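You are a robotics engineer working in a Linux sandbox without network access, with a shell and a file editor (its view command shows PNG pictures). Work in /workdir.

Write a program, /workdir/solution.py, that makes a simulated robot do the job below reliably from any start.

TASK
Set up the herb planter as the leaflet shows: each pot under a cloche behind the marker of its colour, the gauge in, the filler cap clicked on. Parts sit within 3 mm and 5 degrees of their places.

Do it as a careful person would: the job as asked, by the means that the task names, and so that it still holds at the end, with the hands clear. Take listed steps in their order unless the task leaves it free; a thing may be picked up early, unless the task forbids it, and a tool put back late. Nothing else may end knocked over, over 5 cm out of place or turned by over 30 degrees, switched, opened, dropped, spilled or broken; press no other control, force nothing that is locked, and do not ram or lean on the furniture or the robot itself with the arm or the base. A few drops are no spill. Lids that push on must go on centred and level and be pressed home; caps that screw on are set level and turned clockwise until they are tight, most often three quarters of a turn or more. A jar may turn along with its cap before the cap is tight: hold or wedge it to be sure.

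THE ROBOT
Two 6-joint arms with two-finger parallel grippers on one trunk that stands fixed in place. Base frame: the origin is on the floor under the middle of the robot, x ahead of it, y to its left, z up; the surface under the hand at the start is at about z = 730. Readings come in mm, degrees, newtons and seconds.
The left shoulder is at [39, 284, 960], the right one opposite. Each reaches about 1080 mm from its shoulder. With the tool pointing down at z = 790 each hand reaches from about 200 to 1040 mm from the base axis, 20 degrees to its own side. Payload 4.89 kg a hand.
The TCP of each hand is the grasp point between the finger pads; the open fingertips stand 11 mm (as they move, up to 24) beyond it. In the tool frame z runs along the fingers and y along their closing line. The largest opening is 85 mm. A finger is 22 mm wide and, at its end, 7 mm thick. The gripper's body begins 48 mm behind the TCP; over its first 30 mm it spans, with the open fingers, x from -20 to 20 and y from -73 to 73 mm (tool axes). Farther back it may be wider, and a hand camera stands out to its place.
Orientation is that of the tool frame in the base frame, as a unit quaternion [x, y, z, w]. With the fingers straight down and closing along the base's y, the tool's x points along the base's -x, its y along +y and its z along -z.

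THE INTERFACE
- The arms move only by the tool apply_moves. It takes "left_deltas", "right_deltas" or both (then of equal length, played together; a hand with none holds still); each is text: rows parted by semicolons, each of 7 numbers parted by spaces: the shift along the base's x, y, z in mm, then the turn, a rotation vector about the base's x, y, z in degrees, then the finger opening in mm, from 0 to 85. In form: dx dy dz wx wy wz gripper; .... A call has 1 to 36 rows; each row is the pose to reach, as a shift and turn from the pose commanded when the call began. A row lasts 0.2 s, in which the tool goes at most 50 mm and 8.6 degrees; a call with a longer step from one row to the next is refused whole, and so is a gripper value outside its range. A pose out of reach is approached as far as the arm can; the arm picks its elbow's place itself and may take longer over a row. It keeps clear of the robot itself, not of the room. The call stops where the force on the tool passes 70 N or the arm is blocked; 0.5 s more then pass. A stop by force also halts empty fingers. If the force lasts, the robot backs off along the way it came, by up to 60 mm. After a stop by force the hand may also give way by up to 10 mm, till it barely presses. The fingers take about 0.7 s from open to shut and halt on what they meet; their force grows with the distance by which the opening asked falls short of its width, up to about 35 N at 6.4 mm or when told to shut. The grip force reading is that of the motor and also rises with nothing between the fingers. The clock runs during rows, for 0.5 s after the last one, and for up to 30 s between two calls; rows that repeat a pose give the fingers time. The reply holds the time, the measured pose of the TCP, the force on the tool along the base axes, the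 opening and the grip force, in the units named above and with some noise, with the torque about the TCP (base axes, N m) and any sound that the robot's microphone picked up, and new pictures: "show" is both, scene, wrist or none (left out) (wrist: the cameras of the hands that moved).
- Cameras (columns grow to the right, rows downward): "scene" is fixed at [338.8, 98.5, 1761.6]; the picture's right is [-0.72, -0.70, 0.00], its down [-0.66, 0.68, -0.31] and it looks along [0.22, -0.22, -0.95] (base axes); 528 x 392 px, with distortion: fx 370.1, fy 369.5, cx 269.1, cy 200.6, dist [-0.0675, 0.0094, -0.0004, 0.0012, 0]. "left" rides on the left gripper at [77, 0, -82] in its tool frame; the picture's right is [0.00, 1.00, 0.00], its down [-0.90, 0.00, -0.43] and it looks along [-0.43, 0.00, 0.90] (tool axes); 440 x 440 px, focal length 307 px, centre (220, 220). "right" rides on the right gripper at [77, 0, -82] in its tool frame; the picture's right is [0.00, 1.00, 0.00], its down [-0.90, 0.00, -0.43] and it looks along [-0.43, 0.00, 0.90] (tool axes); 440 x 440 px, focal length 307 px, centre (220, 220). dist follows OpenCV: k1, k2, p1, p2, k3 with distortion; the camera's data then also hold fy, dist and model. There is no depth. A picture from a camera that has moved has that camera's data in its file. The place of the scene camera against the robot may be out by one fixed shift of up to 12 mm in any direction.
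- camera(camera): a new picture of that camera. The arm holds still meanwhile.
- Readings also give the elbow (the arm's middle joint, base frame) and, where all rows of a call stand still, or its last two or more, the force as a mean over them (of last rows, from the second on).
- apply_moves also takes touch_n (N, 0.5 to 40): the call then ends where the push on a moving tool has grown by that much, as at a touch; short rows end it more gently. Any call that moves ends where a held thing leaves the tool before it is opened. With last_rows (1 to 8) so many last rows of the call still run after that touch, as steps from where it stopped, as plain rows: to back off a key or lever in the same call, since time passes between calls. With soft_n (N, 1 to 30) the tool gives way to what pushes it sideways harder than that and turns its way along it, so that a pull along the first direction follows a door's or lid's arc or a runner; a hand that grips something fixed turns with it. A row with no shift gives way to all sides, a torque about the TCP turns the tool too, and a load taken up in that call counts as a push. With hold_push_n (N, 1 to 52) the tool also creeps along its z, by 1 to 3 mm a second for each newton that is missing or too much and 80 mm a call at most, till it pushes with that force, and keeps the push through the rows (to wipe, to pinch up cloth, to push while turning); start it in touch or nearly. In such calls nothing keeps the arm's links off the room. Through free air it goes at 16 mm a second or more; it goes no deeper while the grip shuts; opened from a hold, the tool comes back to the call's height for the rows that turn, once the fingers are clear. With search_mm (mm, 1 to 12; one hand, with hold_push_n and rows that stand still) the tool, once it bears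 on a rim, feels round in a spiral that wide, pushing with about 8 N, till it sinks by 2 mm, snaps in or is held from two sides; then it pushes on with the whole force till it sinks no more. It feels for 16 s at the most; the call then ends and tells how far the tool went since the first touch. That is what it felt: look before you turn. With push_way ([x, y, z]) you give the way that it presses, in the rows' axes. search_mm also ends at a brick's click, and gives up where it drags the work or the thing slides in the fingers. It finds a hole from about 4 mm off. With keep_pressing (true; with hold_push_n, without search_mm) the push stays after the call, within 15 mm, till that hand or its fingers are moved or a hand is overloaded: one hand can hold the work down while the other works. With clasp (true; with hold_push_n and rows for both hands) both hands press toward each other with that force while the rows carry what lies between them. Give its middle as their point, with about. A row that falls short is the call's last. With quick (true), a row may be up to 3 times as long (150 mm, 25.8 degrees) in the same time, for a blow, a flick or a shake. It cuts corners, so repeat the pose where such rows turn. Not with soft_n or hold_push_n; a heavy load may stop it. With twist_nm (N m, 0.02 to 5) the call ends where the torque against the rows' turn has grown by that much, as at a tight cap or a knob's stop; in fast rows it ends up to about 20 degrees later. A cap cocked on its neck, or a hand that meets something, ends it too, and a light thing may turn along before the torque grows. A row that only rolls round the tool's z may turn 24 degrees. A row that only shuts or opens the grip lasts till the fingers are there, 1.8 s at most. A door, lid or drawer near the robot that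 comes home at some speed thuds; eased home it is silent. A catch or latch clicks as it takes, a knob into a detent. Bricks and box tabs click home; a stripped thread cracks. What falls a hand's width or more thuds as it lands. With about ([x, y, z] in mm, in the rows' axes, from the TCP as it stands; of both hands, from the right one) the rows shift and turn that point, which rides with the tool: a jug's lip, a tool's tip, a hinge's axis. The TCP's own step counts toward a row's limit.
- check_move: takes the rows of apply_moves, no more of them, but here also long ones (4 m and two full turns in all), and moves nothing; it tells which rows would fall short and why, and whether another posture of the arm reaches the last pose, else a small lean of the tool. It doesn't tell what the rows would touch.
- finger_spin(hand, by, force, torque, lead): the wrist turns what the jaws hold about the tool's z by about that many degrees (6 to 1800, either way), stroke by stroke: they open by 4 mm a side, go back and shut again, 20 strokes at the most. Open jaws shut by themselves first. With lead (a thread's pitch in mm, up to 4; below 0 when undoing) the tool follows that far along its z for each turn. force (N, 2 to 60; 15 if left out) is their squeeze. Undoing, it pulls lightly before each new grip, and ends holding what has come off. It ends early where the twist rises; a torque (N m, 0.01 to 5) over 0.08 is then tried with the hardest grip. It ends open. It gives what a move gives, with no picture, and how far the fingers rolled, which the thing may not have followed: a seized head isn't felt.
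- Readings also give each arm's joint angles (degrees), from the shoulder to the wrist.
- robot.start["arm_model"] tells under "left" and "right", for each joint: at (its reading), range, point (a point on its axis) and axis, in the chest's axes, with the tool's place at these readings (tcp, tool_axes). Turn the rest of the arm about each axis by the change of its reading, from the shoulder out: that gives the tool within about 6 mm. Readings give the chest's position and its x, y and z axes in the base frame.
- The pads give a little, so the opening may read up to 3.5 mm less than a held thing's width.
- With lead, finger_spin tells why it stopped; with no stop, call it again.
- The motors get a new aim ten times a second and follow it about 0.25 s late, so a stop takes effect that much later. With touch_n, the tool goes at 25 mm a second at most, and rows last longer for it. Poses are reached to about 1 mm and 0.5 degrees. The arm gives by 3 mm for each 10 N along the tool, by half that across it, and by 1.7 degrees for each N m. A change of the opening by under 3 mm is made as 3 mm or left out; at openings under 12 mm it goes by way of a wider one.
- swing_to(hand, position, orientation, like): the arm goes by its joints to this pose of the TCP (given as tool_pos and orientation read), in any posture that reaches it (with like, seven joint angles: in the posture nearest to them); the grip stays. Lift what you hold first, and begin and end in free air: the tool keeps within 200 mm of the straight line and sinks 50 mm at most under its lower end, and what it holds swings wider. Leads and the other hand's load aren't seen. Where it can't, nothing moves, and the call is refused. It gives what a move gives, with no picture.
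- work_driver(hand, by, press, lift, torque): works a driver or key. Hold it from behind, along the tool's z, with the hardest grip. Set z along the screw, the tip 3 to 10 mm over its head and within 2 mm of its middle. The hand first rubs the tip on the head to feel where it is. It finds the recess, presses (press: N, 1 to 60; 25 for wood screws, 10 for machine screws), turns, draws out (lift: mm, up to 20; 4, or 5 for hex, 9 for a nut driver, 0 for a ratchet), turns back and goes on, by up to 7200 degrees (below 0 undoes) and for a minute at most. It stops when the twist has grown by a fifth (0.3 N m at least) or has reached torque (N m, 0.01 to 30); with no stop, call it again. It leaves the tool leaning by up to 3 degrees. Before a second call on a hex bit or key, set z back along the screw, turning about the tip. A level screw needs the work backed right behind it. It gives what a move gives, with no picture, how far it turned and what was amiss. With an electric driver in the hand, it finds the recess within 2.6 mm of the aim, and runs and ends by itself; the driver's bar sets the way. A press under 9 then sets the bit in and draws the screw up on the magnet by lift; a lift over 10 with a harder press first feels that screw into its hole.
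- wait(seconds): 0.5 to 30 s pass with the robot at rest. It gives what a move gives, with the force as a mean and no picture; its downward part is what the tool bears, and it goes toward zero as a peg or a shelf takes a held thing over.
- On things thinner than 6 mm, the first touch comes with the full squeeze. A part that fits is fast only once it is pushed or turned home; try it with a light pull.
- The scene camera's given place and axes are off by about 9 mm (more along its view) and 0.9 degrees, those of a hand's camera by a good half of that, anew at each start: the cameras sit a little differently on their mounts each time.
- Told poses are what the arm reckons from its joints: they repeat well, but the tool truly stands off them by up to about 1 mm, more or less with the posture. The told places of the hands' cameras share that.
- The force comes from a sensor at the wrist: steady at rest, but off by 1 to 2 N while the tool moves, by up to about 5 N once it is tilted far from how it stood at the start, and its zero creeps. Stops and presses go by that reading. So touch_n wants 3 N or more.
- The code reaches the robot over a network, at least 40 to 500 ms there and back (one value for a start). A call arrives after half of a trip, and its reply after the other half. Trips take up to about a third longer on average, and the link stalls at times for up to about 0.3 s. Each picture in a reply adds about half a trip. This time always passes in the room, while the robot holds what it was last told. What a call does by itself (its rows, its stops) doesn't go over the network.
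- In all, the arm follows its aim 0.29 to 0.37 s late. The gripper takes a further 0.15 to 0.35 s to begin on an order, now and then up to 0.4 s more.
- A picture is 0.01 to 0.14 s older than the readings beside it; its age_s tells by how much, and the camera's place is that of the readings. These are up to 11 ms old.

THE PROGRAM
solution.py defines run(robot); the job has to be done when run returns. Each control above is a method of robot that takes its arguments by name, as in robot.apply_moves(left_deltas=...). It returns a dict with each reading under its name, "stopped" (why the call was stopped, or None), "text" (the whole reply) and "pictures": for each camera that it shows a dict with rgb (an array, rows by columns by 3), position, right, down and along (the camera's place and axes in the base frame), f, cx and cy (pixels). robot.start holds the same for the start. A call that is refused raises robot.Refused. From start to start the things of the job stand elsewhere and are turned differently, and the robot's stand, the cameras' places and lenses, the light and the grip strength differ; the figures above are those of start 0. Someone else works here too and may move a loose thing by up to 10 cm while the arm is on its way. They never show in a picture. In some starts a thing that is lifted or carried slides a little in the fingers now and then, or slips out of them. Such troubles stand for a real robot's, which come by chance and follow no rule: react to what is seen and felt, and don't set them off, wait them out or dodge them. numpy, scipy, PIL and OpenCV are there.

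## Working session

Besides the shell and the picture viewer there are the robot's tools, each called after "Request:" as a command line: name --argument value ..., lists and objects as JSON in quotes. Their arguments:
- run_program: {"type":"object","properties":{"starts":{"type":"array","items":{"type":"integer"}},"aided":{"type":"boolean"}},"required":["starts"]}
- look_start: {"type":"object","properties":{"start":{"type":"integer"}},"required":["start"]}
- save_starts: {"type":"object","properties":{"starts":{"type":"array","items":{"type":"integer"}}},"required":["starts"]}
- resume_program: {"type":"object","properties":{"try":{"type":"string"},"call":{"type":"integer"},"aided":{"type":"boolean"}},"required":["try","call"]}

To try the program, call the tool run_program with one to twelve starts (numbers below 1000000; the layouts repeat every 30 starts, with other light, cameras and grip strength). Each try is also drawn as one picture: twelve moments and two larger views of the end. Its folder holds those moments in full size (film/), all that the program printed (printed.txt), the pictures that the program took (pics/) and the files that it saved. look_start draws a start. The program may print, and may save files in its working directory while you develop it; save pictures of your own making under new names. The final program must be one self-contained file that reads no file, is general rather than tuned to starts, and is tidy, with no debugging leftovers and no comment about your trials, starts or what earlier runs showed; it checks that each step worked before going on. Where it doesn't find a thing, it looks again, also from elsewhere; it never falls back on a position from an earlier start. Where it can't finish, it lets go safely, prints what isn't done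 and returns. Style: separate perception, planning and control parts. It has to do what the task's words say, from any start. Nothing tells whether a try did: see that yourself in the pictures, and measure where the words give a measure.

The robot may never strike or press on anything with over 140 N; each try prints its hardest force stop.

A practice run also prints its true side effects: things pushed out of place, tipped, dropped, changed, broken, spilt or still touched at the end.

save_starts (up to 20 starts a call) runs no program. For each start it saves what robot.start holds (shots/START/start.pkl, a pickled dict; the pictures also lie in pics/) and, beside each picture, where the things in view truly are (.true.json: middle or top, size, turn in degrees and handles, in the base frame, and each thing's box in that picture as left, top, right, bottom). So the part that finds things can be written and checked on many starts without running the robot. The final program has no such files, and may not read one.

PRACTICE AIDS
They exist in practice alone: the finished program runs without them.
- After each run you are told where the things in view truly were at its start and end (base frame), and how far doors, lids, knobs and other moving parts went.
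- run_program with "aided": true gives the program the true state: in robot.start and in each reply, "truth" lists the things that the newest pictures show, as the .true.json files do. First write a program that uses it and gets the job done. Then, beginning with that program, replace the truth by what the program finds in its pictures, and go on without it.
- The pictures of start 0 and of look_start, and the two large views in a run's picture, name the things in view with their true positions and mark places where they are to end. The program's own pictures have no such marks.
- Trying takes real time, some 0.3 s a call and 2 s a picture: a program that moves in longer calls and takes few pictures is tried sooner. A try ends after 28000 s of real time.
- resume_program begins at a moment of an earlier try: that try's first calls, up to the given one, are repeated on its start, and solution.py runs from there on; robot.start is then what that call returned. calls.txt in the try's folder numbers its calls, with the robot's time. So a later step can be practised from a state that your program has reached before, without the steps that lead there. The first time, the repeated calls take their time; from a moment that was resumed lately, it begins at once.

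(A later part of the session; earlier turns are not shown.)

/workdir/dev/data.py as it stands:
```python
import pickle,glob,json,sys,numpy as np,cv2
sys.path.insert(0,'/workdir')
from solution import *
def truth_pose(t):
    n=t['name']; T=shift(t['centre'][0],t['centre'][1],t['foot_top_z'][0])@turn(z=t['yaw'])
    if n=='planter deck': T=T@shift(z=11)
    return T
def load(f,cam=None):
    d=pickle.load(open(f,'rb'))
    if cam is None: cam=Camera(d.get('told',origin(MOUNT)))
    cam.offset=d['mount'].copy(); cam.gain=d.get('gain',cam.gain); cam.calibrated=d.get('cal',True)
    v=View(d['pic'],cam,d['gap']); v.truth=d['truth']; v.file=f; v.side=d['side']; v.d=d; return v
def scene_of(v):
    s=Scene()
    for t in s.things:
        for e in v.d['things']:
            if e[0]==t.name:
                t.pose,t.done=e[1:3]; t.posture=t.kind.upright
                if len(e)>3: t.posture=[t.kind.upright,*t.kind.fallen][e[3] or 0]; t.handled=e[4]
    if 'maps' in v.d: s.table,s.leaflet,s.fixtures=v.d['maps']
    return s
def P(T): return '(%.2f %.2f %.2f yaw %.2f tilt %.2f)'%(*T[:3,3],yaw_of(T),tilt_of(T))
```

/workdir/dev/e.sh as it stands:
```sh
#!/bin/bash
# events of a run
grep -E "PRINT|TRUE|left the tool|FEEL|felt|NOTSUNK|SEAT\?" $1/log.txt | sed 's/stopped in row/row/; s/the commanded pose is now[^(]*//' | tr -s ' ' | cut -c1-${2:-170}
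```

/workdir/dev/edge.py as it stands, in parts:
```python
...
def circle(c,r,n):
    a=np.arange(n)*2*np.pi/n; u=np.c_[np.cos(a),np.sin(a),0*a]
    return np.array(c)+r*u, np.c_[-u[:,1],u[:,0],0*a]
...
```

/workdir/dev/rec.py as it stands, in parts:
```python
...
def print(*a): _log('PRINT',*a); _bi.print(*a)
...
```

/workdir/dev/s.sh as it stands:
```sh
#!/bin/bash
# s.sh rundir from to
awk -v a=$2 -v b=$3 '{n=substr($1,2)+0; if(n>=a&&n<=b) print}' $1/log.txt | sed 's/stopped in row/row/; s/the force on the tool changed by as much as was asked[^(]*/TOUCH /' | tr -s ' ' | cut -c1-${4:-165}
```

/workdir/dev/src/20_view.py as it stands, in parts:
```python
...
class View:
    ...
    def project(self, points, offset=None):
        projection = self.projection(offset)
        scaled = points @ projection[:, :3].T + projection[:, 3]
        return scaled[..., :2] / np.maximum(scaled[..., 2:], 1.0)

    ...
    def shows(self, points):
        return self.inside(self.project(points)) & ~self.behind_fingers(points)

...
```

Request:
run_program --starts '[59,60,61,62,63,64,65,66,67,68,69,70]' --aided true

```text
start 59: the program ran to its end; ended at 1067 s after 547 calls; force stops 0; side effects: none; picture: runs/028_start59/film.png
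truly, at the start (base frame, mm): planter trough middle [617.0, -211.0, 759.0], turned -166.0 degrees; planter deck middle [695.0, 0.0, 753.0], turned 0.0 degrees; red basil pot middle [790.0, -495.0, 768.0], turned -90.0 degrees; red basil marker middle [623.0, 122.0, 759.0], turned 0.0 degrees; cloche middle [600.0, -605.0, 778.0], turned -90.0 degrees; yellow chives pot middle [600.0, -495.0, 768.0], turned -90.0 degrees; yellow chives marker middle [668.0, 122.0, 759.0], turned 0.0 degrees; cloche middle [695.0, -605.0, 778.0], turned -90.0 degrees; blue parsley pot middle [703.0, -479.0, 768.0], turned 7.0 degrees; blue parsley marker middle [578.0, 122.0, 759.0], turned 0.0 degrees; cloche middle [790.0, -605.0, 778.0], turned -90.0 degrees; water gauge middle [735.0, 122.0, 783.0], turned -90.0 degrees; filler cap middle [805.0, 122.0, 748.0], turned -90.0 degrees; leaflet middle [962.0, -248.0, 863.0], turned -90.0 degrees; herb pot board middle [695.0, -550.0, 735.0], turned -90.0 degrees; planter deck board middle [695.0, 50.0, 750.0], turned -90.0 degrees
truly, at the end (base frame, mm): planter trough middle [419.0, -20.0, 759.0], turned 90.0 degrees; planter deck middle [420.0, -19.0, 794.0], turned -90.0 degrees; red basil pot middle [430.0, 73.0, 778.0], turned -60.0 degrees; red basil marker middle [378.0, 73.0, 811.0], turned -90.0 degrees; yellow chives pot middle [430.0, -3.0, 778.0], turned -31.0 degrees; yellow chives marker middle [377.0, -3.0, 811.0], turned -90.0 degrees; blue parsley pot middle [429.0, -79.0, 778.0], turned 52.0 degrees; blue parsley marker middle [377.0, -79.0, 811.0], turned -90.0 degrees; water gauge middle [399.0, -136.0, 788.0], turned -90.0 degrees; filler cap middle [441.0, -136.0, 801.0], turned -121.0 degrees; herb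 pot board middle [695.0, -550.0, 735.0], turned -90.0 degrees
The planter is set up.

start 60: the program ran to its end; ended at 982 s after 534 calls; force stops 0; side effects: none; picture: runs/028_start60/film.png
truly, at the start (base frame, mm): planter trough middle [624.0, -266.0, 759.0], turned -151.0 degrees; planter deck middle [645.0, 0.0, 753.0], turned 0.0 degrees; red basil pot middle [739.0, -476.0, 768.0], turned -42.0 degrees; red basil marker middle [573.0, 122.0, 759.0], turned 0.0 degrees; cloche middle [550.0, -605.0, 778.0], turned -90.0 degrees; yellow chives pot middle [550.0, -495.0, 768.0], turned -90.0 degrees; yellow chives marker middle [618.0, 122.0, 759.0], turned 0.0 degrees; cloche middle [645.0, -605.0, 778.0], turned -90.0 degrees; blue parsley pot middle [645.0, -495.0, 768.0], turned -90.0 degrees; blue parsley marker middle [528.0, 122.0, 759.0], turned 0.0 degrees; cloche middle [740.0, -605.0, 778.0], turned -90.0 degrees; water gauge middle [685.0, 122.0, 783.0], turned -90.0 degrees; filler cap middle [755.0, 122.0, 748.0], turned -90.0 degrees; planter deck board middle [645.0, 50.0, 750.0], turned -90.0 degrees; leaflet middle [910.0, -250.0, 863.0], turned -90.0 degrees
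truly, at the end (base frame, mm): planter trough middle [381.0, -20.0, 759.0], turned 90.0 degrees; planter deck middle [382.0, -20.0, 794.0], turned -90.0 degrees; red basil pot middle [392.0, 72.0, 778.0], turned -13.0 degrees; red basil marker middle [340.0, 72.0, 811.0], turned -90.0 degrees; cloche middle [392.0, 73.0, 830.0], turned -15.0 degrees; yellow chives pot middle [392.0, -4.0, 778.0], turned -30.0 degrees; yellow chives marker middle [340.0, -4.0, 811.0], turned -90.0 degrees; cloche middle [392.0, -3.0, 830.0], turned -30.0 degrees; blue parsley pot middle [393.0, -79.0, 778.0], turned -45.0 degrees; blue parsley marker middle [340.0, -80.0, 811.0], turned -90.0 degrees; cloche middle [392.0, -79.0, 830.0], turned -30.0 degrees; water gauge middle [362.0, -136.0, 788.0], turned -90.0 degrees; filler cap middle [404.0, -137.0, 801.0], turned -120.0 degrees; herb pot board middle [645.0, -550.0, 735.0], turned -90.0 degrees
The planter is set up.

start 61: the program ran to its end; ended at 962 s after 544 calls; force stops 0; side effects: none; picture: runs/028_start61/film.png
truly, at the start (base frame, mm): planter trough middle [792.0, -223.0, 759.0], turned 142.0 degrees; planter deck middle [795.0, 50.0, 753.0], turned 0.0 degrees; red basil pot middle [879.0, -430.0, 768.0], turned -21.0 degrees; red basil marker middle [723.0, 172.0, 759.0], turned 0.0 degrees; cloche middle [700.0, -555.0, 778.0], turned -90.0 degrees; yellow chives pot middle [700.0, -445.0, 768.0], turned -90.0 degrees; yellow chives marker middle [768.0, 172.0, 759.0], turned 0.0 degrees; cloche middle [794.0, -543.0, 778.0], turned 136.0 degrees; blue parsley pot middle [795.0, -445.0, 768.0], turned -90.0 degrees; blue parsley marker middle [678.0, 172.0, 759.0],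 turned 0.0 degrees; cloche middle [890.0, -555.0, 778.0], turned -90.0 degrees; water gauge middle [835.0, 172.0, 783.0], turned -90.0 degrees; filler cap middle [909.0, 160.0, 748.0], turned 83.0 degrees; planter deck board middle [795.0, 100.0, 750.0], turned -90.0 degrees
truly, at the end (base frame, mm): planter trough middle [500.0, -17.0, 759.0], turned 90.0 degrees; planter deck middle [501.0, -18.0, 794.0], turned -90.0 degrees; red basil pot middle [510.0, 75.0, 778.0], turned 9.0 degrees; red basil marker middle [458.0, 74.0, 811.0], turned -90.0 degrees; cloche middle [511.0, -1.0, 830.0], turned -30.0 degrees; yellow chives pot middle [512.0, -2.0, 778.0], turned -59.0 degrees; yellow chives marker middle [459.0, -2.0, 811.0], turned -89.0 degrees; cloche middle [512.0, -78.0, 830.0], turned -179.0 degrees; blue parsley pot middle [511.0, -78.0, 778.0], turned -45.0 degrees; blue parsley marker middle [460.0, -78.0, 811.0], turned -90.0 degrees; cloche middle [510.0, 74.0, 830.0], turned -30.0 degrees; water gauge middle [482.0, -135.0, 788.0], turned -105.0 degrees; filler cap middle [524.0, -134.0, 801.0], turned 53.0 degrees
The planter is set up.

start 62: the program ran to its end; ended at 1074 s after 571 calls; force stops 0; side effects: none; picture: runs/028_start62/film.png
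truly, at the start (base frame, mm): planter trough middle [764.0, -174.0, 759.0], turned -175.0 degrees; planter deck middle [744.0, 53.0, 753.0], turned -6.0 degrees; red basil pot middle [890.0, -445.0, 768.0], turned -90.0 degrees; red basil marker middle [720.0, 186.0, 759.0], turned -2.0 degrees; cloche middle [690.0, -557.0, 778.0], turned -18.0 degrees; yellow chives pot middle [700.0, -445.0, 768.0], turned -90.0 degrees; yellow chives marker middle [765.0, 185.0, 759.0], turned -2.0 degrees; cloche middle [782.0, -553.0, 778.0], turned -90.0 degrees; blue parsley pot middle [788.0, -430.0, 768.0], turned 144.0 degrees; blue parsley marker middle [675.0, 188.0, 759.0], turned -2.0 degrees; cloche middle [890.0, -555.0, 778.0], turned -90.0 degrees; water gauge middle [832.0, 182.0, 783.0], turned -92.0 degrees; filler cap middle [902.0, 179.0, 748.0], turned -92.0 degrees; herb pot board middle [795.0, -500.0, 735.0], turned -90.0 degrees; planter deck board middle [789.0, 112.0, 750.0], turned -92.0 degrees; leaflet middle [1060.0, -200.0, 863.0], turned -90.0 degrees
truly, at the end (base frame, mm): planter trough middle [499.0, -180.0, 759.0], turned -89.0 degrees; planter deck middle [499.0, -179.0, 794.0], turned -89.0 degrees; red basil pot middle [509.0, -87.0, 778.0], turned -60.0 degrees; red basil marker middle [456.0, -87.0, 811.0], turned -90.0 degrees; cloche middle [509.0, -164.0, 830.0], turned 26.0 degrees; yellow chives pot middle [509.0, -163.0, 778.0], turned -45.0 degrees; yellow chives marker middle [457.0, -163.0, 811.0], turned -89.0 degrees; cloche middle [510.0, -238.0, 830.0], turned -60.0 degrees; blue parsley pot middle [510.0, -239.0, 778.0], turned -171.0 degrees; blue parsley marker middle [458.0, -240.0, 811.0], turned -89.0 degrees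; cloche middle [509.0, -87.0, 830.0], turned -45.0 degrees; water gauge middle [481.0, -296.0, 788.0], turned -107.0 degrees; filler cap middle [523.0, -296.0, 801.0], turned -122.0 degrees
the trough: the trough is not where it was
The planter is set up.

start 63: the program ran to its end; ended at 994 s after 561 calls; force stops 0; side effects: none; picture: runs/028_start63/film.png
truly, at the start (base frame, mm): planter trough middle [711.0, -91.0, 759.0], turned -46.0 degrees; planter deck middle [792.0, 171.0, 753.0], turned -2.0 degrees; red basil pot middle [870.0, -331.0, 768.0], turned -73.0 degrees; red basil marker middle [724.0, 296.0, 759.0], turned -2.0 degrees; cloche middle [700.0, -455.0, 778.0], turned -90.0 degrees; yellow chives pot middle [700.0, -345.0, 768.0], turned -90.0 degrees; yellow chives marker middle [769.0, 294.0, 759.0], turned -2.0 degrees; cloche middle [795.0, -455.0, 778.0], turned -90.0 degrees; blue parsley pot middle [782.0, -338.0, 768.0], turned -173.0 degrees; blue parsley marker middle [679.0, 297.0, 759.0], turned -2.0 degrees; cloche middle [890.0, -455.0, 778.0], turned -90.0 degrees; water gauge middle [836.0, 292.0, 783.0], turned -92.0 degrees; filler cap middle [906.0, 290.0, 748.0], turned -92.0 degrees; planter deck board middle [793.0, 221.0, 750.0], turned -92.0 degrees
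truly, at the end (base frame, mm): planter trough middle [501.0, -19.0, 759.0], turned -90.0 degrees; planter deck middle [501.0, -19.0, 794.0], turned -90.0 degrees; red basil pot middle [510.0, 73.0, 778.0], turned -42.0 degrees; red basil marker middle [459.0, 73.0, 811.0], turned -91.0 degrees; cloche middle [511.0, -3.0, 830.0], turned -45.0 degrees; yellow chives pot middle [511.0, -4.0, 778.0], turned -45.0 degrees; yellow chives marker middle [459.0, -4.0, 811.0], turned -90.0 degrees; cloche middle [511.0, -79.0, 830.0], turned -60.0 degrees; blue parsley pot middle [511.0, -79.0, 778.0], turned -127.0 degrees; blue parsley marker middle [459.0, -79.0, 811.0], turned -90.0 degrees; cloche middle [510.0, 73.0, 830.0], turned -45.0 degrees; water gauge middle [481.0, -136.0, 788.0], turned -107.0 degrees; filler cap middle [523.0, -136.0, 801.0], turned -122.0 degrees
The planter is set up.

start 64: the program ran to its end; ended at 3512 s after 1574 calls; force stops 0; side effects: none; picture: runs/028_start64/film.png
truly, at the start (base frame, mm): planter trough middle [721.0, -153.0, 759.0], turned -42.0 degrees; planter deck middle [763.0, 111.0, 753.0], turned 2.0 degrees; red basil pot middle [885.0, -420.0, 768.0], turned -96.0 degrees; red basil marker middle [723.0, 222.0, 759.0], turned 0.0 degrees; cloche middle [684.0, -509.0, 778.0], turned -96.0 degrees; yellow chives pot middle [696.0, -400.0, 768.0], turned -96.0 degrees; yellow chives marker middle [768.0, 222.0, 759.0], turned 0.0 degrees; cloche middle [778.0, -519.0, 778.0], turned -96.0 degrees; blue parsley pot middle [790.0, -410.0, 768.0], turned -96.0 degrees; blue parsley marker middle [678.0, 222.0, 759.0], turned 0.0 degrees; cloche middle [873.0, -530.0, 778.0], turned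 -96.0 degrees; water gauge middle [835.0, 222.0, 783.0], turned -90.0 degrees; filler cap middle [887.0, 222.0, 748.0], turned -94.0 degrees; planter deck board middle [795.0, 150.0, 750.0], turned -90.0 degrees
truly, at the end (base frame, mm): planter trough middle [499.0, -78.0, 759.0], turned -90.0 degrees; planter deck middle [500.0, -77.0, 794.0], turned -90.0 degrees; red basil pot middle [510.0, 14.0, 778.0], turned -63.0 degrees; red basil marker middle [458.0, 14.0, 811.0], turned -90.0 degrees; cloche middle [510.0, 15.0, 830.0], turned -36.0 degrees; yellow chives pot middle [510.0, -61.0, 778.0], turned -67.0 degrees; yellow chives marker middle [669.0, -64.0, 731.0], turned 0.0 degrees; cloche middle [510.0, -137.0, 830.0], turned -39.0 degrees; blue parsley pot middle [510.0, -138.0, 778.0], turned -52.0 degrees; blue parsley marker middle [458.0, -137.0, 811.0], turned -90.0 degrees; cloche middle [510.0, -61.0, 830.0], turned -36.0 degrees; water gauge middle [480.0, -195.0, 788.0], turned -105.0 degrees; filler cap middle [522.0, -194.0, 801.0], turned -172.0 degrees
the filler cap: it slipped out of the fingers
the filler cap: it does not go into its seat
the red pot: it slipped out of the fingers
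the yellow marker: it slipped out of the fingers
the yellow marker: stopped in row 2 (left hand): the held thing left the tool; the commanded pose is now the measured one
the yellow marker: a finger met something on the way down
the yellow marker: the fingers shut to 0 mm
the yellow marker: the fingers shut to 0 mm
the yellow marker: a finger met something on the way down
the yellow marker: the fingers shut to 0 mm
the yellow marker: the fingers shut to 0 mm
the yellow marker: the fingers shut to 0 mm
the yellow marker: the fingers shut to 0 mm
the yellow marker: the fingers shut to 0 mm
the yellow marker: the fingers shut to 0 mm
the yellow marker: the fingers shut to 0 mm
the yellow marker: the fingers shut to 0 mm
the yellow marker: a finger met something on the way down
the yellow marker: the fingers shut to 0 mm
the yellow marker: the fingers shut to 0 mm
the yellow marker: the fingers shut to 0 mm
the yellow marker: the fingers shut to 0 mm
the yellow marker: the fingers shut to 0 mm
the yellow marker: a finger met something on the way down
the yellow marker: the fingers shut to 0 mm
the yellow marker: a finger met something on the way down
the yellow marker: the fingers shut to 0 mm
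cloche 3: it slipped out of the fingers
the yellow marker: the fingers shut to 0 mm
the yellow marker: the hand cannot get at its seat
the yellow marker: it stood on its edge and was pushed flat
the yellow marker: the hand cannot get at its seat
the yellow marker: it stood on its edge and was pushed flat
the yellow marker: the hand cannot get at its seat
the yellow marker: the hand cannot get at its seat
the yellow marker: it stood on its edge and was pushed flat
Not done: the yellow marker is not in its place.

start 65: the program ran to its end; ended at 1045 s after 616 calls; force stops 0; side effects: none; picture: runs/028_start65/film.png
truly, at the start (base frame, mm): planter trough middle [609.0, -209.0, 759.0], turned 177.0 degrees; planter deck middle [695.0, 103.0, 753.0], turned 0.0 degrees; red basil pot middle [786.0, -402.0, 768.0], turned -92.0 degrees; red basil marker middle [624.0, 226.0, 759.0], turned 0.0 degrees; cloche middle [593.0, -506.0, 778.0], turned -92.0 degrees; yellow chives pot middle [596.0, -396.0, 768.0], turned -92.0 degrees; yellow chives marker middle [669.0, 225.0, 759.0], turned 0.0 degrees; cloche middle [688.0, -509.0, 778.0], turned -92.0 degrees; blue parsley pot middle [691.0, -399.0, 768.0], turned -92.0 degrees; blue parsley marker middle [579.0, 226.0, 759.0], turned 0.0 degrees; cloche middle [802.0, -510.0, 778.0], turned -38.0 degrees; water gauge middle [736.0, 225.0, 783.0], turned -90.0 degrees; filler cap middle [795.0, 232.0, 748.0], turned 147.0 degrees; leaflet middle [960.0, -150.0, 863.0], turned -90.0 degrees; planter deck board middle [696.0, 153.0, 750.0], turned -90.0 degrees; herb pot board middle [690.0, -454.0, 735.0], turned -92.0 degrees
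truly, at the end (base frame, mm): planter trough middle [417.0, -23.0, 759.0], turned 87.0 degrees; planter deck middle [417.0, -23.0, 794.0], turned -93.0 degrees; red basil pot middle [431.0, 68.0, 778.0], turned -64.0 degrees; red basil marker middle [379.0, 70.0, 811.0], turned -93.0 degrees; cloche middle [428.0, -8.0, 830.0], turned -34.0 degrees; yellow chives pot middle [428.0, -8.0, 778.0], turned -65.0 degrees; yellow chives marker middle [375.0, -5.0, 811.0], turned -93.0 degrees; cloche middle [424.0, -83.0, 830.0], turned -35.0 degrees; blue parsley pot middle [424.0, -83.0, 778.0], turned 139.0 degrees; blue parsley marker middle [372.0, -81.0, 811.0], turned -93.0 degrees; cloche middle [431.0, 69.0, 830.0], turned 19.0 degrees; water gauge middle [391.0, -139.0, 788.0], turned -107.0 degrees; filler cap middle [433.0, -141.0, 801.0], turned 42.0 degrees; herb pot board middle [690.0, -454.0, 735.0], turned -92.0 degrees
the deck: a finger met something on the way down
the blue pot: it slipped out of the fingers
The planter is set up.

start 66: the program ran to its end; ended at 959 s after 592 calls; force stops 0; side effects: none; picture: runs/028_start66/film.png
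truly, at the start (base frame, mm): planter trough middle [840.0, -153.0, 759.0], turned 114.0 degrees; planter deck middle [846.0, 99.0, 753.0], turned -1.0 degrees; red basil pot middle [940.0, -395.0, 768.0], turned -90.0 degrees; red basil marker middle [775.0, 221.0, 759.0], turned -1.0 degrees; cloche middle [759.0, -507.0, 778.0], turned -177.0 degrees; yellow chives pot middle [750.0, -395.0, 768.0], turned -90.0 degrees; yellow chives marker middle [820.0, 221.0, 759.0], turned -1.0 degrees; cloche middle [845.0, -505.0, 778.0], turned -90.0 degrees; blue parsley pot middle [858.0, -399.0, 768.0], turned 33.0 degrees; blue parsley marker middle [730.0, 222.0, 759.0], turned -1.0 degrees; cloche middle [940.0, -505.0, 778.0], turned -90.0 degrees; water gauge middle [887.0, 220.0, 783.0], turned -91.0 degrees; filler cap middle [957.0, 219.0, 748.0], turned -91.0 degrees
truly, at the end (base frame, mm): planter trough middle [548.0, -16.0, 759.0], turned -88.0 degrees; planter deck middle [547.0, -17.0, 794.0], turned -88.0 degrees; red basil pot middle [553.0, 76.0, 778.0], turned -58.0 degrees; red basil marker middle [501.0, 73.0, 811.0], turned -88.0 degrees; cloche middle [553.0, 75.0, 830.0], turned -125.0 degrees; yellow chives pot middle [556.0, -1.0, 778.0], turned -43.0 degrees; yellow chives marker middle [504.0, -3.0, 811.0], turned -88.0 degrees; cloche middle [557.0, -1.0, 830.0], turned -30.0 degrees; blue parsley pot middle [559.0, -77.0, 778.0], turned 80.0 degrees; blue parsley marker middle [507.0, -79.0, 811.0], turned -88.0 degrees; cloche middle [560.0, -76.0, 830.0], turned -58.0 degrees; water gauge middle [531.0, -134.0, 788.0], turned -107.0 degrees; filler cap middle [574.0, -133.0, 801.0], turned -111.0 degrees
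the gauge: it slipped out of the fingers
cloche 2: it slipped out of the fingers
The planter is set up.

start 67: the program ran to its end; ended at 969 s after 550 calls; force stops 0; side effects: none; picture: runs/028_start67/film.png
truly, at the start (base frame, mm): planter trough middle [691.0, -254.0, 759.0], turned 137.0 degrees; planter deck middle [695.0, 0.0, 753.0], turned 0.0 degrees; red basil pot middle [790.0, -495.0, 768.0], turned -90.0 degrees; red basil marker middle [623.0, 122.0, 759.0], turned 0.0 degrees; cloche middle [600.0, -605.0, 778.0], turned -90.0 degrees; yellow chives pot middle [600.0, -495.0, 768.0], turned -90.0 degrees; yellow chives marker middle [668.0, 122.0, 759.0], turned 0.0 degrees; cloche middle [695.0, -605.0, 778.0], turned -90.0 degrees; blue parsley pot middle [709.0, -498.0, 768.0], turned -11.0 degrees; blue parsley marker middle [578.0, 122.0, 759.0], turned 0.0 degrees; cloche middle [790.0, -605.0, 778.0], turned -90.0 degrees; water gauge middle [735.0, 122.0, 783.0], turned -90.0 degrees; filler cap middle [823.0, 138.0, 748.0], turned -2.0 degrees; planter deck board middle [695.0, 50.0, 750.0], turned -90.0 degrees; herb pot board middle [695.0, -550.0, 735.0], turned -90.0 degrees; leaflet middle [960.0, -250.0, 863.0], turned -90.0 degrees
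truly, at the end (base frame, mm): planter trough middle [419.0, -18.0, 759.0], turned 90.0 degrees; planter deck middle [419.0, -18.0, 794.0], turned -90.0 degrees; red basil pot middle [430.0, 74.0, 778.0], turned -61.0 degrees; red basil marker middle [378.0, 75.0, 811.0], turned -90.0 degrees; cloche middle [430.0, -2.0, 830.0], turned -30.0 degrees; yellow chives pot middle [430.0, -2.0, 778.0], turned -30.0 degrees; yellow chives marker middle [378.0, -2.0, 811.0], turned -91.0 degrees; cloche middle [431.0, 74.0, 830.0], turned -16.0 degrees; blue parsley pot middle [429.0, -78.0, 778.0], turned 34.0 degrees; blue parsley marker middle [377.0, -77.0, 811.0], turned -90.0 degrees; cloche middle [429.0, -78.0, 830.0], turned -30.0 degrees; water gauge middle [399.0, -135.0, 788.0], turned -90.0 degrees; filler cap middle [441.0, -135.0, 801.0], turned -46.0 degrees; herb pot board middle [695.0, -550.0, 735.0], turned -90.0 degrees
The planter is set up.

start 68: the program ran to its end; ended at 995 s after 564 calls; force stops 0; side effects: none; picture: runs/028_start68/film.png
truly, at the start (base frame, mm): planter trough middle [594.0, -152.0, 759.0], turned -42.0 degrees; planter deck middle [695.0, 100.0, 753.0], turned 0.0 degrees; red basil pot middle [790.0, -395.0, 768.0], turned -90.0 degrees; red basil marker middle [623.0, 222.0, 759.0], turned 0.0 degrees; cloche middle [600.0, -505.0, 778.0], turned -90.0 degrees; yellow chives pot middle [600.0, -395.0, 768.0], turned -90.0 degrees; yellow chives marker middle [668.0, 222.0, 759.0], turned 0.0 degrees; cloche middle [695.0, -505.0, 778.0], turned -90.0 degrees; blue parsley pot middle [695.0, -395.0, 768.0], turned -90.0 degrees; blue parsley marker middle [578.0, 222.0, 759.0],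 turned 0.0 degrees; cloche middle [790.0, -505.0, 778.0], turned -90.0 degrees; water gauge middle [735.0, 222.0, 783.0], turned -90.0 degrees; filler cap middle [805.0, 222.0, 748.0], turned -90.0 degrees; planter deck board middle [695.0, 150.0, 750.0], turned -90.0 degrees
truly, at the end (base frame, mm): planter trough middle [420.0, -21.0, 759.0], turned -90.0 degrees; planter deck middle [420.0, -20.0, 794.0], turned -90.0 degrees; red basil pot middle [430.0, 72.0, 778.0], turned -60.0 degrees; red basil marker middle [379.0, 72.0, 811.0], turned -91.0 degrees; cloche middle [430.0, 72.0, 830.0], turned -15.0 degrees; yellow chives pot middle [430.0, -4.0, 778.0], turned -60.0 degrees; yellow chives marker middle [378.0, -4.0, 811.0], turned -90.0 degrees; cloche middle [430.0, -80.0, 830.0], turned -30.0 degrees; blue parsley pot middle [430.0, -81.0, 778.0], turned -45.0 degrees; blue parsley marker middle [378.0, -80.0, 811.0], turned -90.0 degrees; cloche middle [431.0, -3.0, 830.0], turned -45.0 degrees; water gauge middle [400.0, -137.0, 788.0], turned -105.0 degrees; filler cap middle [442.0, -137.0, 801.0], turned -120.0 degrees; herb pot board middle [695.0, -450.0, 735.0], turned -90.0 degrees
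The planter is set up.

start 69: the program ran to its end; ended at 911 s after 543 calls; force stops 0; side effects: none; picture: runs/028_start69/film.png
truly, at the start (base frame, mm): planter trough middle [679.0, -158.0, 759.0], turned 101.0 degrees; planter deck middle [745.0, 100.0, 753.0], turned 0.0 degrees; red basil pot middle [840.0, -395.0, 768.0], turned -90.0 degrees; red basil marker middle [673.0, 222.0, 759.0], turned 0.0 degrees; cloche middle [650.0, -505.0, 778.0], turned -90.0 degrees; yellow chives pot middle [650.0, -395.0, 768.0], turned -90.0 degrees; yellow chives marker middle [718.0, 222.0, 759.0], turned 0.0 degrees; cloche middle [746.0, -488.0, 778.0], turned -135.0 degrees; blue parsley pot middle [745.0, -395.0, 768.0], turned -90.0 degrees; blue parsley marker middle [628.0, 222.0, 759.0], turned 0.0 degrees; cloche middle [840.0, -505.0, 778.0], turned -90.0 degrees; water gauge middle [785.0, 222.0, 783.0], turned -90.0 degrees; filler cap middle [852.0, 203.0, 748.0], turned -176.0 degrees; planter deck board middle [745.0, 150.0, 750.0], turned -90.0 degrees
truly, at the end (base frame, mm): planter trough middle [452.0, -20.0, 759.0], turned -90.0 degrees; planter deck middle [452.0, -19.0, 794.0], turned -90.0 degrees; red basil pot middle [463.0, 72.0, 778.0], turned -60.0 degrees; red basil marker middle [411.0, 73.0, 811.0], turned -90.0 degrees; cloche middle [463.0, 73.0, 830.0], turned -31.0 degrees; yellow chives pot middle [462.0, -4.0, 778.0], turned -45.0 degrees; yellow chives marker middle [410.0, -3.0, 811.0], turned -90.0 degrees; cloche middle [462.0, -3.0, 830.0], turned -90.0 degrees; blue parsley pot middle [462.0, -79.0, 778.0], turned -46.0 degrees; blue parsley marker middle [410.0, -79.0, 811.0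], turned -90.0 degrees; cloche middle [462.0, -79.0, 830.0], turned -45.0 degrees; water gauge middle [432.0, -136.0, 788.0], turned -105.0 degrees; filler cap middle [474.0, -136.0, 801.0], turned 168.0 degrees; herb pot board middle [745.0, -450.0, 735.0], turned -90.0 degrees
The planter is set up.

start 70: the program ran to its end; ended at 892 s after 543 calls; force stops 0; side effects: none; picture: runs/028_start70/film.png
truly, at the start (base frame, mm): planter trough middle [651.0, -111.0, 759.0], turned 12.0 degrees; planter deck middle [695.0, 150.0, 753.0], turned 0.0 degrees; red basil pot middle [793.0, -362.0, 768.0], turned 84.0 degrees; red basil marker middle [623.0, 272.0, 759.0], turned 0.0 degrees; cloche middle [600.0, -455.0, 778.0], turned -90.0 degrees; yellow chives pot middle [600.0, -345.0, 768.0], turned -90.0 degrees; yellow chives marker middle [668.0, 272.0, 759.0], turned 0.0 degrees; cloche middle [695.0, -455.0, 778.0], turned -90.0 degrees; blue parsley pot middle [708.0, -335.0, 768.0], turned -124.0 degrees; blue parsley marker middle [578.0, 272.0, 759.0], turned 0.0 degrees; cloche middle [790.0, -455.0, 778.0], turned -90.0 degrees; water gauge middle [735.0, 272.0, 783.0], turned -90.0 degrees; filler cap middle [811.0, 253.0, 748.0], turned 85.0 degrees; planter deck board middle [695.0, 200.0, 750.0], turned -90.0 degrees
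truly, at the end (base frame, mm): planter trough middle [421.0, -20.0, 759.0], turned 90.0 degrees; planter deck middle [421.0, -21.0, 794.0], turned -89.0 degrees; red basil pot middle [430.0, 71.0, 778.0], turned 114.0 degrees; red basil marker middle [378.0, 70.0, 811.0], turned -89.0 degrees; cloche middle [430.0, 71.0, 830.0], turned -29.0 degrees; yellow chives pot middle [431.0, -5.0, 778.0], turned -59.0 degrees; yellow chives marker middle [378.0, -6.0, 811.0], turned -89.0 degrees; cloche middle [431.0, -5.0, 830.0], turned -44.0 degrees; blue parsley pot middle [431.0, -81.0, 778.0], turned -78.0 degrees; blue parsley marker middle [379.0, -82.0, 811.0], turned -89.0 degrees; water gauge middle [402.0, -139.0, 788.0], turned -105.0 degrees; filler cap middle [444.0, -138.0, 801.0], turned 25.0 degrees; herb pot board middle [695.0, -400.0, 735.0], turned -90.0 degrees
The planter is set up.
```

```bash
cd /workdir; dev/e.sh runs/028_start64 150 | grep -v "SEAT?" | head -60
```

```text
[47 90s] TRUE planter trough [499.0, -78.0, 759.0] yaw -90.0 tilt 0
[125 238s] STOP row 20 (left hand): the held thing left the tool; (672.8 -127.0 876.6 yaw -55.2 tilt 0.3) [ 0. 0.1 -0.2] gap 0.0
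[125 238s] PRINT the filler cap: it slipped out of the fingers
[132 255s] TRUE filler cap [616.0, -180.0, 745.0] yaw -50.0 tilt 90
[171 333s] FEEL from (522.3 -194.2 831.6 yaw -45.4 tilt 0.8)
[172 351s] felt [ 0.9 -0.1 0.2] [-0.1 0.18 7.75] time: 350.8 left_tool_pos: [523.2, -194.3, 831.8] left_orientation: [0.389, 0.921, -0.002, 0.008] lef
[173 351s] NOTSUNK the filler cap [ 1.1 0.7 13.7] F [-0.1 0.18 7.75]
[182 362s] FEEL from (521.9 -193.8 831.7 yaw -44.8 tilt 0.5)
[183 380s] felt [ 0.5 -0.9 -0.1] [-0.19 0.04 7.71] time: 379.6 left_tool_pos: [522.4, -194.7, 831.6] left_orientation: [0.386, 0.923, -0.002, 0.005] l
[184 380s] NOTSUNK the filler cap [ 0.8 -0.5 13.5] F [-0.19 0.04 7.71]
[193 391s] FEEL from (521.6 -193.8 831.7 yaw -45.2 tilt 0.6)
[194 408s] felt [ 0.8 -0.2 -0.2] [-0.15 -0.04 7.77] time: 408.4 left_tool_pos: [522.4, -194.0, 831.5] left_orientation: [0.39, 0.921, -0.003, 0.006] l
[195 408s] NOTSUNK the filler cap [ 0.2 0.1 13.4] F [-0.15 -0.04 7.77]
[204 420s] FEEL from (522.6 -194.6 831.7 yaw -45.0 tilt 0.3)
[205 437s] felt [ 0.7 -0.4 -0.1] [-0.18 0.1 7.8 ] time: 437.2 left_tool_pos: [523.3, -195.0, 831.6] left_orientation: [0.389, 0.921, -0.001, 0.004] le
[206 437s] NOTSUNK the filler cap [ 1.7 -0.1 13.5] F [-0.18 0.1 7.8 ]
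[206 437s] PRINT the filler cap: it does not go into its seat
[221 474s] TRUE filler cap [670.0, -77.0, 738.0] yaw 82.0 tilt 180
[322 670s] STOP row 8 (right hand): the held thing left the tool; (822.9 -317.8 879.3 yaw 7.1 tilt 0.2) [-0.4 0. -0.1] gap 0.0
[322 670s] PRINT the red pot: it slipped out of the fingers
[327 678s] TRUE red basil pot [859.0, -386.0, 768.0] yaw -93.0 tilt 0
[468 922s] FEEL from (459.4 12.7 849.3 yaw -90.0 tilt 0.3)
[469 926s] felt [ -1.4 1. -15.1] [-0.6 0.33 6.2 ] time: 925.9 left_tool_pos: [458.0, 13.7, 834.2] left_orientation: [0.707, 0.707, 0.002, -0.001] left
[496 968s] STOP row 13 (left hand): the held thing left the tool; (651.3 55.0 845.2 yaw -64.0 tilt 0.4) [0. 0.1 0. ] gap 0.0
[496 968s] PRINT the yellow marker: it slipped out of the fingers
[502 977s] TRUE yellow chives marker [634.0, 73.0, 738.0] yaw -66.0 tilt 111
[517 1009s] STOP row 2 (left hand): the held thing left the tool; (627.2 69.1 763.4 yaw 25.8 tilt 0.2) [-0.21 -0.13 0.81] gap 0.0
[524 1034s] PRINT the yellow marker: row 2 (left hand): the held thing left the tool; 
[527 1039s] TRUE yellow chives marker [627.0, 78.0, 731.0] yaw -56.0 tilt 90
[544 1091s] PRINT the yellow marker: a finger met something on the way down
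[570 1157s] PRINT the yellow marker: the fingers shut to 0 mm
[596 1222s] PRINT the yellow marker: the fingers shut to 0 mm
[616 1277s] PRINT the yellow marker: a finger met something on the way down
[639 1339s] PRINT the yellow marker: the fingers shut to 0 mm
[665 1408s] PRINT the yellow marker: the fingers shut to 0 mm
[694 1455s] FEEL from (459.8 -139.7 849.5 yaw -89.5 tilt 0.3)
[695 1460s] felt [ -1.6 1.2 -15.2] [-0.97 0.88 6.5 ] time: 1459.7 left_tool_pos: [458.2, -138.5, 834.3] left_orientation: [0.704, 0.71, 0.003, -0.003]
[771 1609s] PRINT the yellow marker: the fingers shut to 0 mm
[797 1678s] PRINT the yellow marker: the fingers shut to 0 mm
[823 1747s] PRINT the yellow marker: the fingers shut to 0 mm
[849 1815s] PRINT the yellow marker: the fingers shut to 0 mm
[875 1884s] PRINT the yellow marker: the fingers shut to 0 mm
[901 1951s] PRINT the yellow marker: the fingers shut to 0 mm
[921 2010s] PRINT the yellow marker: a finger met something on the way down
[947 2078s] PRINT the yellow marker: the fingers shut to 0 mm
[977 2152s] PRINT the yellow marker: the fingers shut to 0 mm
[1003 2220s] PRINT the yellow marker: the fingers shut to 0 mm
[1029 2288s] PRINT the yellow marker: the fingers shut to 0 mm
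[1055 2357s] PRINT the yellow marker: the fingers shut to 0 mm
[1075 2415s] PRINT the yellow marker: a finger met something on the way down
[1101 2483s] PRINT the yellow marker: the fingers shut to 0 mm
[1121 2541s] PRINT the yellow marker: a finger met something on the way down
[1147 2609s] PRINT the yellow marker: the fingers shut to 0 mm
[1237 2766s] STOP row 7 (right hand): the held thing left the tool; (626.3 -154.0 979.6 yaw 29.4 tilt 0.2) [-0.8 -0.4 -0.6] gap 0.0
[1237 2766s] PRINT cloche 3: it slipped out of the fingers
[1242 2775s] TRUE cloche [591.0, -70.0, 768.0] yaw -39.0 tilt 0
[1311 2938s] PRINT the yellow marker: the fingers shut to 0 mm
[1314 2942s] TRUE yellow chives marker [599.0, 138.0, 731.0] yaw -72.0 tilt 90
[1348 3020s] PRINT the yellow marker: the hand cannot get at its seat
[1361 3046s] TRUE yellow chives marker [670.0, -78.0, 749.0] yaw 0.0 tilt 1
```

```bash
cd /workdir && ls runs/028_start59/film | tail -4; tail -4 runs/028_start59/log.txt | cut -c1-150; tail -4 runs/028_start70/log.txt | cut -c1-150; python3 - <<'E'
import cv2,numpy as np
ims=[cv2.imread(f'runs/028_start{n}/film.png')[600:,:640] for n in (59,70)]
cv2.imwrite('/tmp/a.png',np.hstack(ims))
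E
```

```text
08_671s.png
09_785s.png
10_920s.png
11_1067s.png
[546 1060s]    seat cloche 1 [135, 136] [ 0.2 -1.1 -0.1] [ 0.  0. -0.] 0.96/95/0.2 err [-0.2  0.1 -0. ]
[546 1060s]    seat cloche 2 [135, 136] [-0.4  0.  -0. ] [0. 0. 0.] 1.00/99/0.2 err [-0.6 -0.3 -0. ]
[546 1060s]    seat cloche 3 [135, 136] [-0.8 -0.5  0.1] [0. 0. 0.] 1.00/84/0.1 err [-0.6  0.2  0.1]
[547 1066s] PRINT The planter is set up.
[542 886s]    seat cloche 1 [135, 136] [ 0.2  0.2 -0.2] [ 0.  0. -0.] 0.96/95/0.2 err [ 0.5 -0.1 -0.2]
[542 886s]    seat cloche 2 [135, 136] [-0.3  0.3 -0.3] [ 0.  0. -0.] 1.00/99/0.1 err [ 0.4  0.4 -0.3]
[542 886s]    seat cloche 3 [135, 136] [ 0.4 -0.8 -0.3] [ 0. -0. -0.] 1.00/68/0.2 err [ 0.2 -0.3 -0.3]
[543 892s] PRINT The planter is set up.
```

View /tmp/a.png

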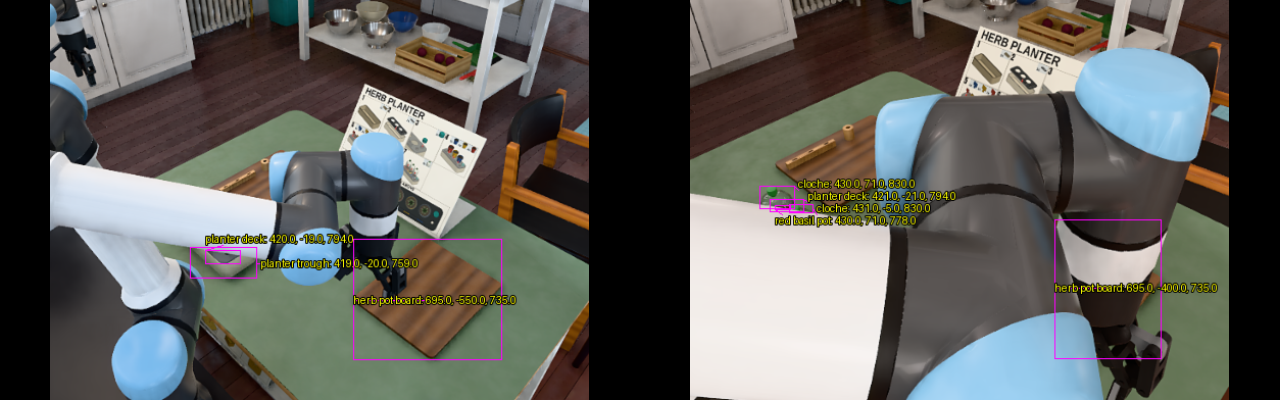

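```bash
cd /workdir && dev/s.sh runs/028_start64 502 572 175 | grep -vE "fit the yellow marker p[0234]" | awk '!(/fit the yellow/ && $0 ~ /\) 0\.[0-5]/)' | head -60
```

```text
[502 977s] look v118 left (651.8 55.1 970.0 yaw -81.7 tilt 0.2) gap 85.2
[502 977s] TRUE yellow chives marker [634.0, 73.0, 738.0] yaw -66.0 tilt 111
[504 982s] look v119 left (652.0 54.9 970.3 yaw 18.5 tilt 0.0) gap 85.2
[504 982s] SEAT? the yellow marker [118, 119] [0. 0. 0.] [ 0. -0. -0.] 0.00/0/8.0 err [-175.6 -135.6 73.5] ttilt 111
[504 982s] fit the yellow marker p1 [119, 118] (650.9 80.3 741.5 yaw -65.5 tilt 90.0) 0.77/148/0.1 err [ 0. -0.3 3.5] ttilt 111
[504 982s] fit the yellow marker p1 [119, 118] (652.2 80.5 731.5 yaw -66.0 tilt 90.0) 0.66/126/0.2 err [ 1.3 -0.1 -6.5] ttilt 111
[506 990s] look v120 left (626.7 69.7 930.3 yaw 24.5 tilt 0.1) gap 85.2
[506 990s] fit the yellow marker p1 [120] (650.3 80.4 741.5 yaw -65.1 tilt 90.0) 0.98/92/0.2 err [-0.5 -0.4 3.5] ttilt 111
[508 992s] look v121 left (626.3 69.0 816.7 yaw 24.5 tilt 0.1) gap 58.1
[508 992s] fit the yellow marker p1 [121] (649.3 79.7 741.5 yaw -66.6 tilt 90.0) 0.64/60/0.1 err [-1.7 -0.7 3.5] ttilt 111
[508 992s] fit the yellow marker p1 [120, 121] (650.0 80.6 741.5 yaw -64.2 tilt 90.0) 0.72/135/0.1 err [-0.7 -0.5 3.5] ttilt 111
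[513 1004s] STOP row 15 (left hand): TOUCH (627.3 69.3 759.3 yaw 25.7 tilt 0.4) [-0.5 0. 1. ] gap 58.1
[517 1009s] STOP row 2 (left hand): the held thing left the tool; the commanded pose is now the measured one (627.2 69.1 763.4 yaw 25.8 tilt 0.2) [-0.21 -0.13 0.81] gap 0.0
[524 1034s] PRINT the yellow marker: row 2 (left hand): the held thing left the tool; the commanded pose is now the measured one
[527 1039s] look v122 left (615.6 80.4 969.9 yaw -81.6 tilt 0.2) gap 85.2
[527 1039s] TRUE yellow chives marker [627.0, 78.0, 731.0] yaw -56.0 tilt 90
[529 1044s] look v123 left (615.1 79.6 969.9 yaw 18.4 tilt 0.3) gap 85.2
[529 1044s] SEAT? the yellow marker [122, 123] [-0.5 -7.2 0.5] [ 0. -0. 0.4] 0.59/46/1.3 err [-175.7 -140.1 81. ] ttilt 90
[529 1044s] fit the yellow marker p1 [123, 122] (642.6 88.0 731.5 yaw -55.8 tilt 90.0) 1.00/193/0.1 err [ 0.3 -0.4 0.5] ttilt 90
[529 1044s] fit the yellow marker p1 [123, 122] (642.6 88.0 731.5 yaw -55.8 tilt 90.0) 1.00/193/0.1 err [ 0.3 -0.4 0.5] ttilt 90
[531 1053s] look v124 left (620.7 72.9 930.2 yaw 34.3 tilt 0.3) gap 85.2
[531 1053s] fit the yellow marker p1 [124] (642.5 88.7 731.5 yaw -55.8 tilt 90.0) 1.00/94/0.2 err [0.2 0.3 0.5] ttilt 90
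[533 1055s] look v125 left (620.8 73.9 807.5 yaw 34.2 tilt 0.3) gap 40.1
[533 1055s] fit the yellow marker p1 [125] (643.0 89.3 731.5 yaw -55.3 tilt 90.0) 0.73/69/0.2 err [0.8 0.7 0.5] ttilt 90
[533 1055s] fit the yellow marker p1 [124, 125] (642.4 88.7 731.5 yaw -55.7 tilt 90.0) 0.89/168/0.1 err [0.1 0.3 0.5] ttilt 90
[537 1063s] STOP row 13 (left hand): TOUCH (621.0 73.8 761.4 yaw 34.2 tilt 0.3) [-0.4 -0.1 0.3] gap 40.1
[542 1085s] STOP row 26 (left hand): TOUCH (633.9 47.1 758.1 yaw -59.8 tilt 0.1) [-0.2 0. 0.5] gap 0.0
[544 1091s] PRINT the yellow marker: a finger met something on the way down
[547 1095s] look v126 left (606.4 106.7 970.5 yaw -79.9 tilt 0.1) gap 84.7
[549 1100s] look v127 left (607.1 106.5 969.7 yaw 20.1 tilt 0.3) gap 84.7
[549 1100s] SEAT? the yellow marker [126, 127] [-12. -0.5 14.8] [ 0. -0. 0.8] 0.32/12/6.3 err [-169. -128.6 95.2] ttilt 90
[549 1100s] fit the yellow marker p1 [127, 126] (642.7 88.0 731.5 yaw -55.6 tilt 90.0) 1.00/192/0.1 err [ 0.4 -0.4 0.5] ttilt 90
[549 1100s] fit the yellow marker p1 [127, 126] (642.7 88.0 731.5 yaw -55.6 tilt 90.0) 1.00/192/0.1 err [ 0.4 -0.4 0.5] ttilt 90
[551 1109s] look v128 left (620.8 73.1 930.4 yaw 34.4 tilt 0.1) gap 84.7
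[551 1109s] fit the yellow marker p1 [128] (642.3 88.4 731.5 yaw -55.6 tilt 90.0) 1.00/94/0.2 err [ 0.1 -0.1 0.5] ttilt 90
[553 1111s] look v129 left (621.4 74.0 807.3 yaw 34.4 tilt 0.0) gap 46.1
[553 1111s] fit the yellow marker p1 [129] (642.3 88.6 731.5 yaw -55.6 tilt 90.0) 0.81/76/0.1 err [-0. 0.1 0.5] ttilt 90
[553 1111s] fit the yellow marker p1 [128, 129] (642.3 88.5 731.5 yaw -55.6 tilt 90.0) 0.90/170/0.1 err [0. 0. 0.5] ttilt 90
[558 1120s] STOP row 5 (left hand): TOUCH (620.9 73.3 761.4 yaw 34.4 tilt 0.5) [-0.6 -0.2 1.1] gap 46.1
[568 1151s] STOP row 27 (left hand): TOUCH (634.0 46.5 757.9 yaw -59.7 tilt 0.1) [-0.3 -0.4 1.1] gap 0.0
[570 1157s] PRINT the yellow marker: the fingers shut to 0 mm
```

```bash
cd /workdir && cat > /tmp/t2.py <<'E'
import sys; sys.path.insert(0,'/workdir/dev')
from data import *
ims=[]
for n in (118,121,123,125):
    v=load('runs/028_start64/v%03d.pkl'%n); s=scene_of(v); img=v.raw.copy()
    if n>118:
        b=s.fixtures['the boards']; b=b[v.shows(b)]
        for p in v.project(b[::3]): cv2.circle(img,(int(p[0]),int(p[1])),0,(255,0,255),-1)
    ims.append(img[:,:,::-1])
cv2.imwrite('/tmp/a.png',np.vstack([np.hstack(ims[:2]),np.hstack(ims[2:])]))
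print([t for t in v.truth if 'board' in t['name']])
E
python3 /tmp/t2.py
```

```text
[{'name': 'planter deck board', 'centre': [795.0, 150.0, 750.0], 'size': [240.0, 300.0, 40.0], 'yaw': -90.0, 'tilt': 0, 'foot_top_z': [730.0, 770.0]}]
```

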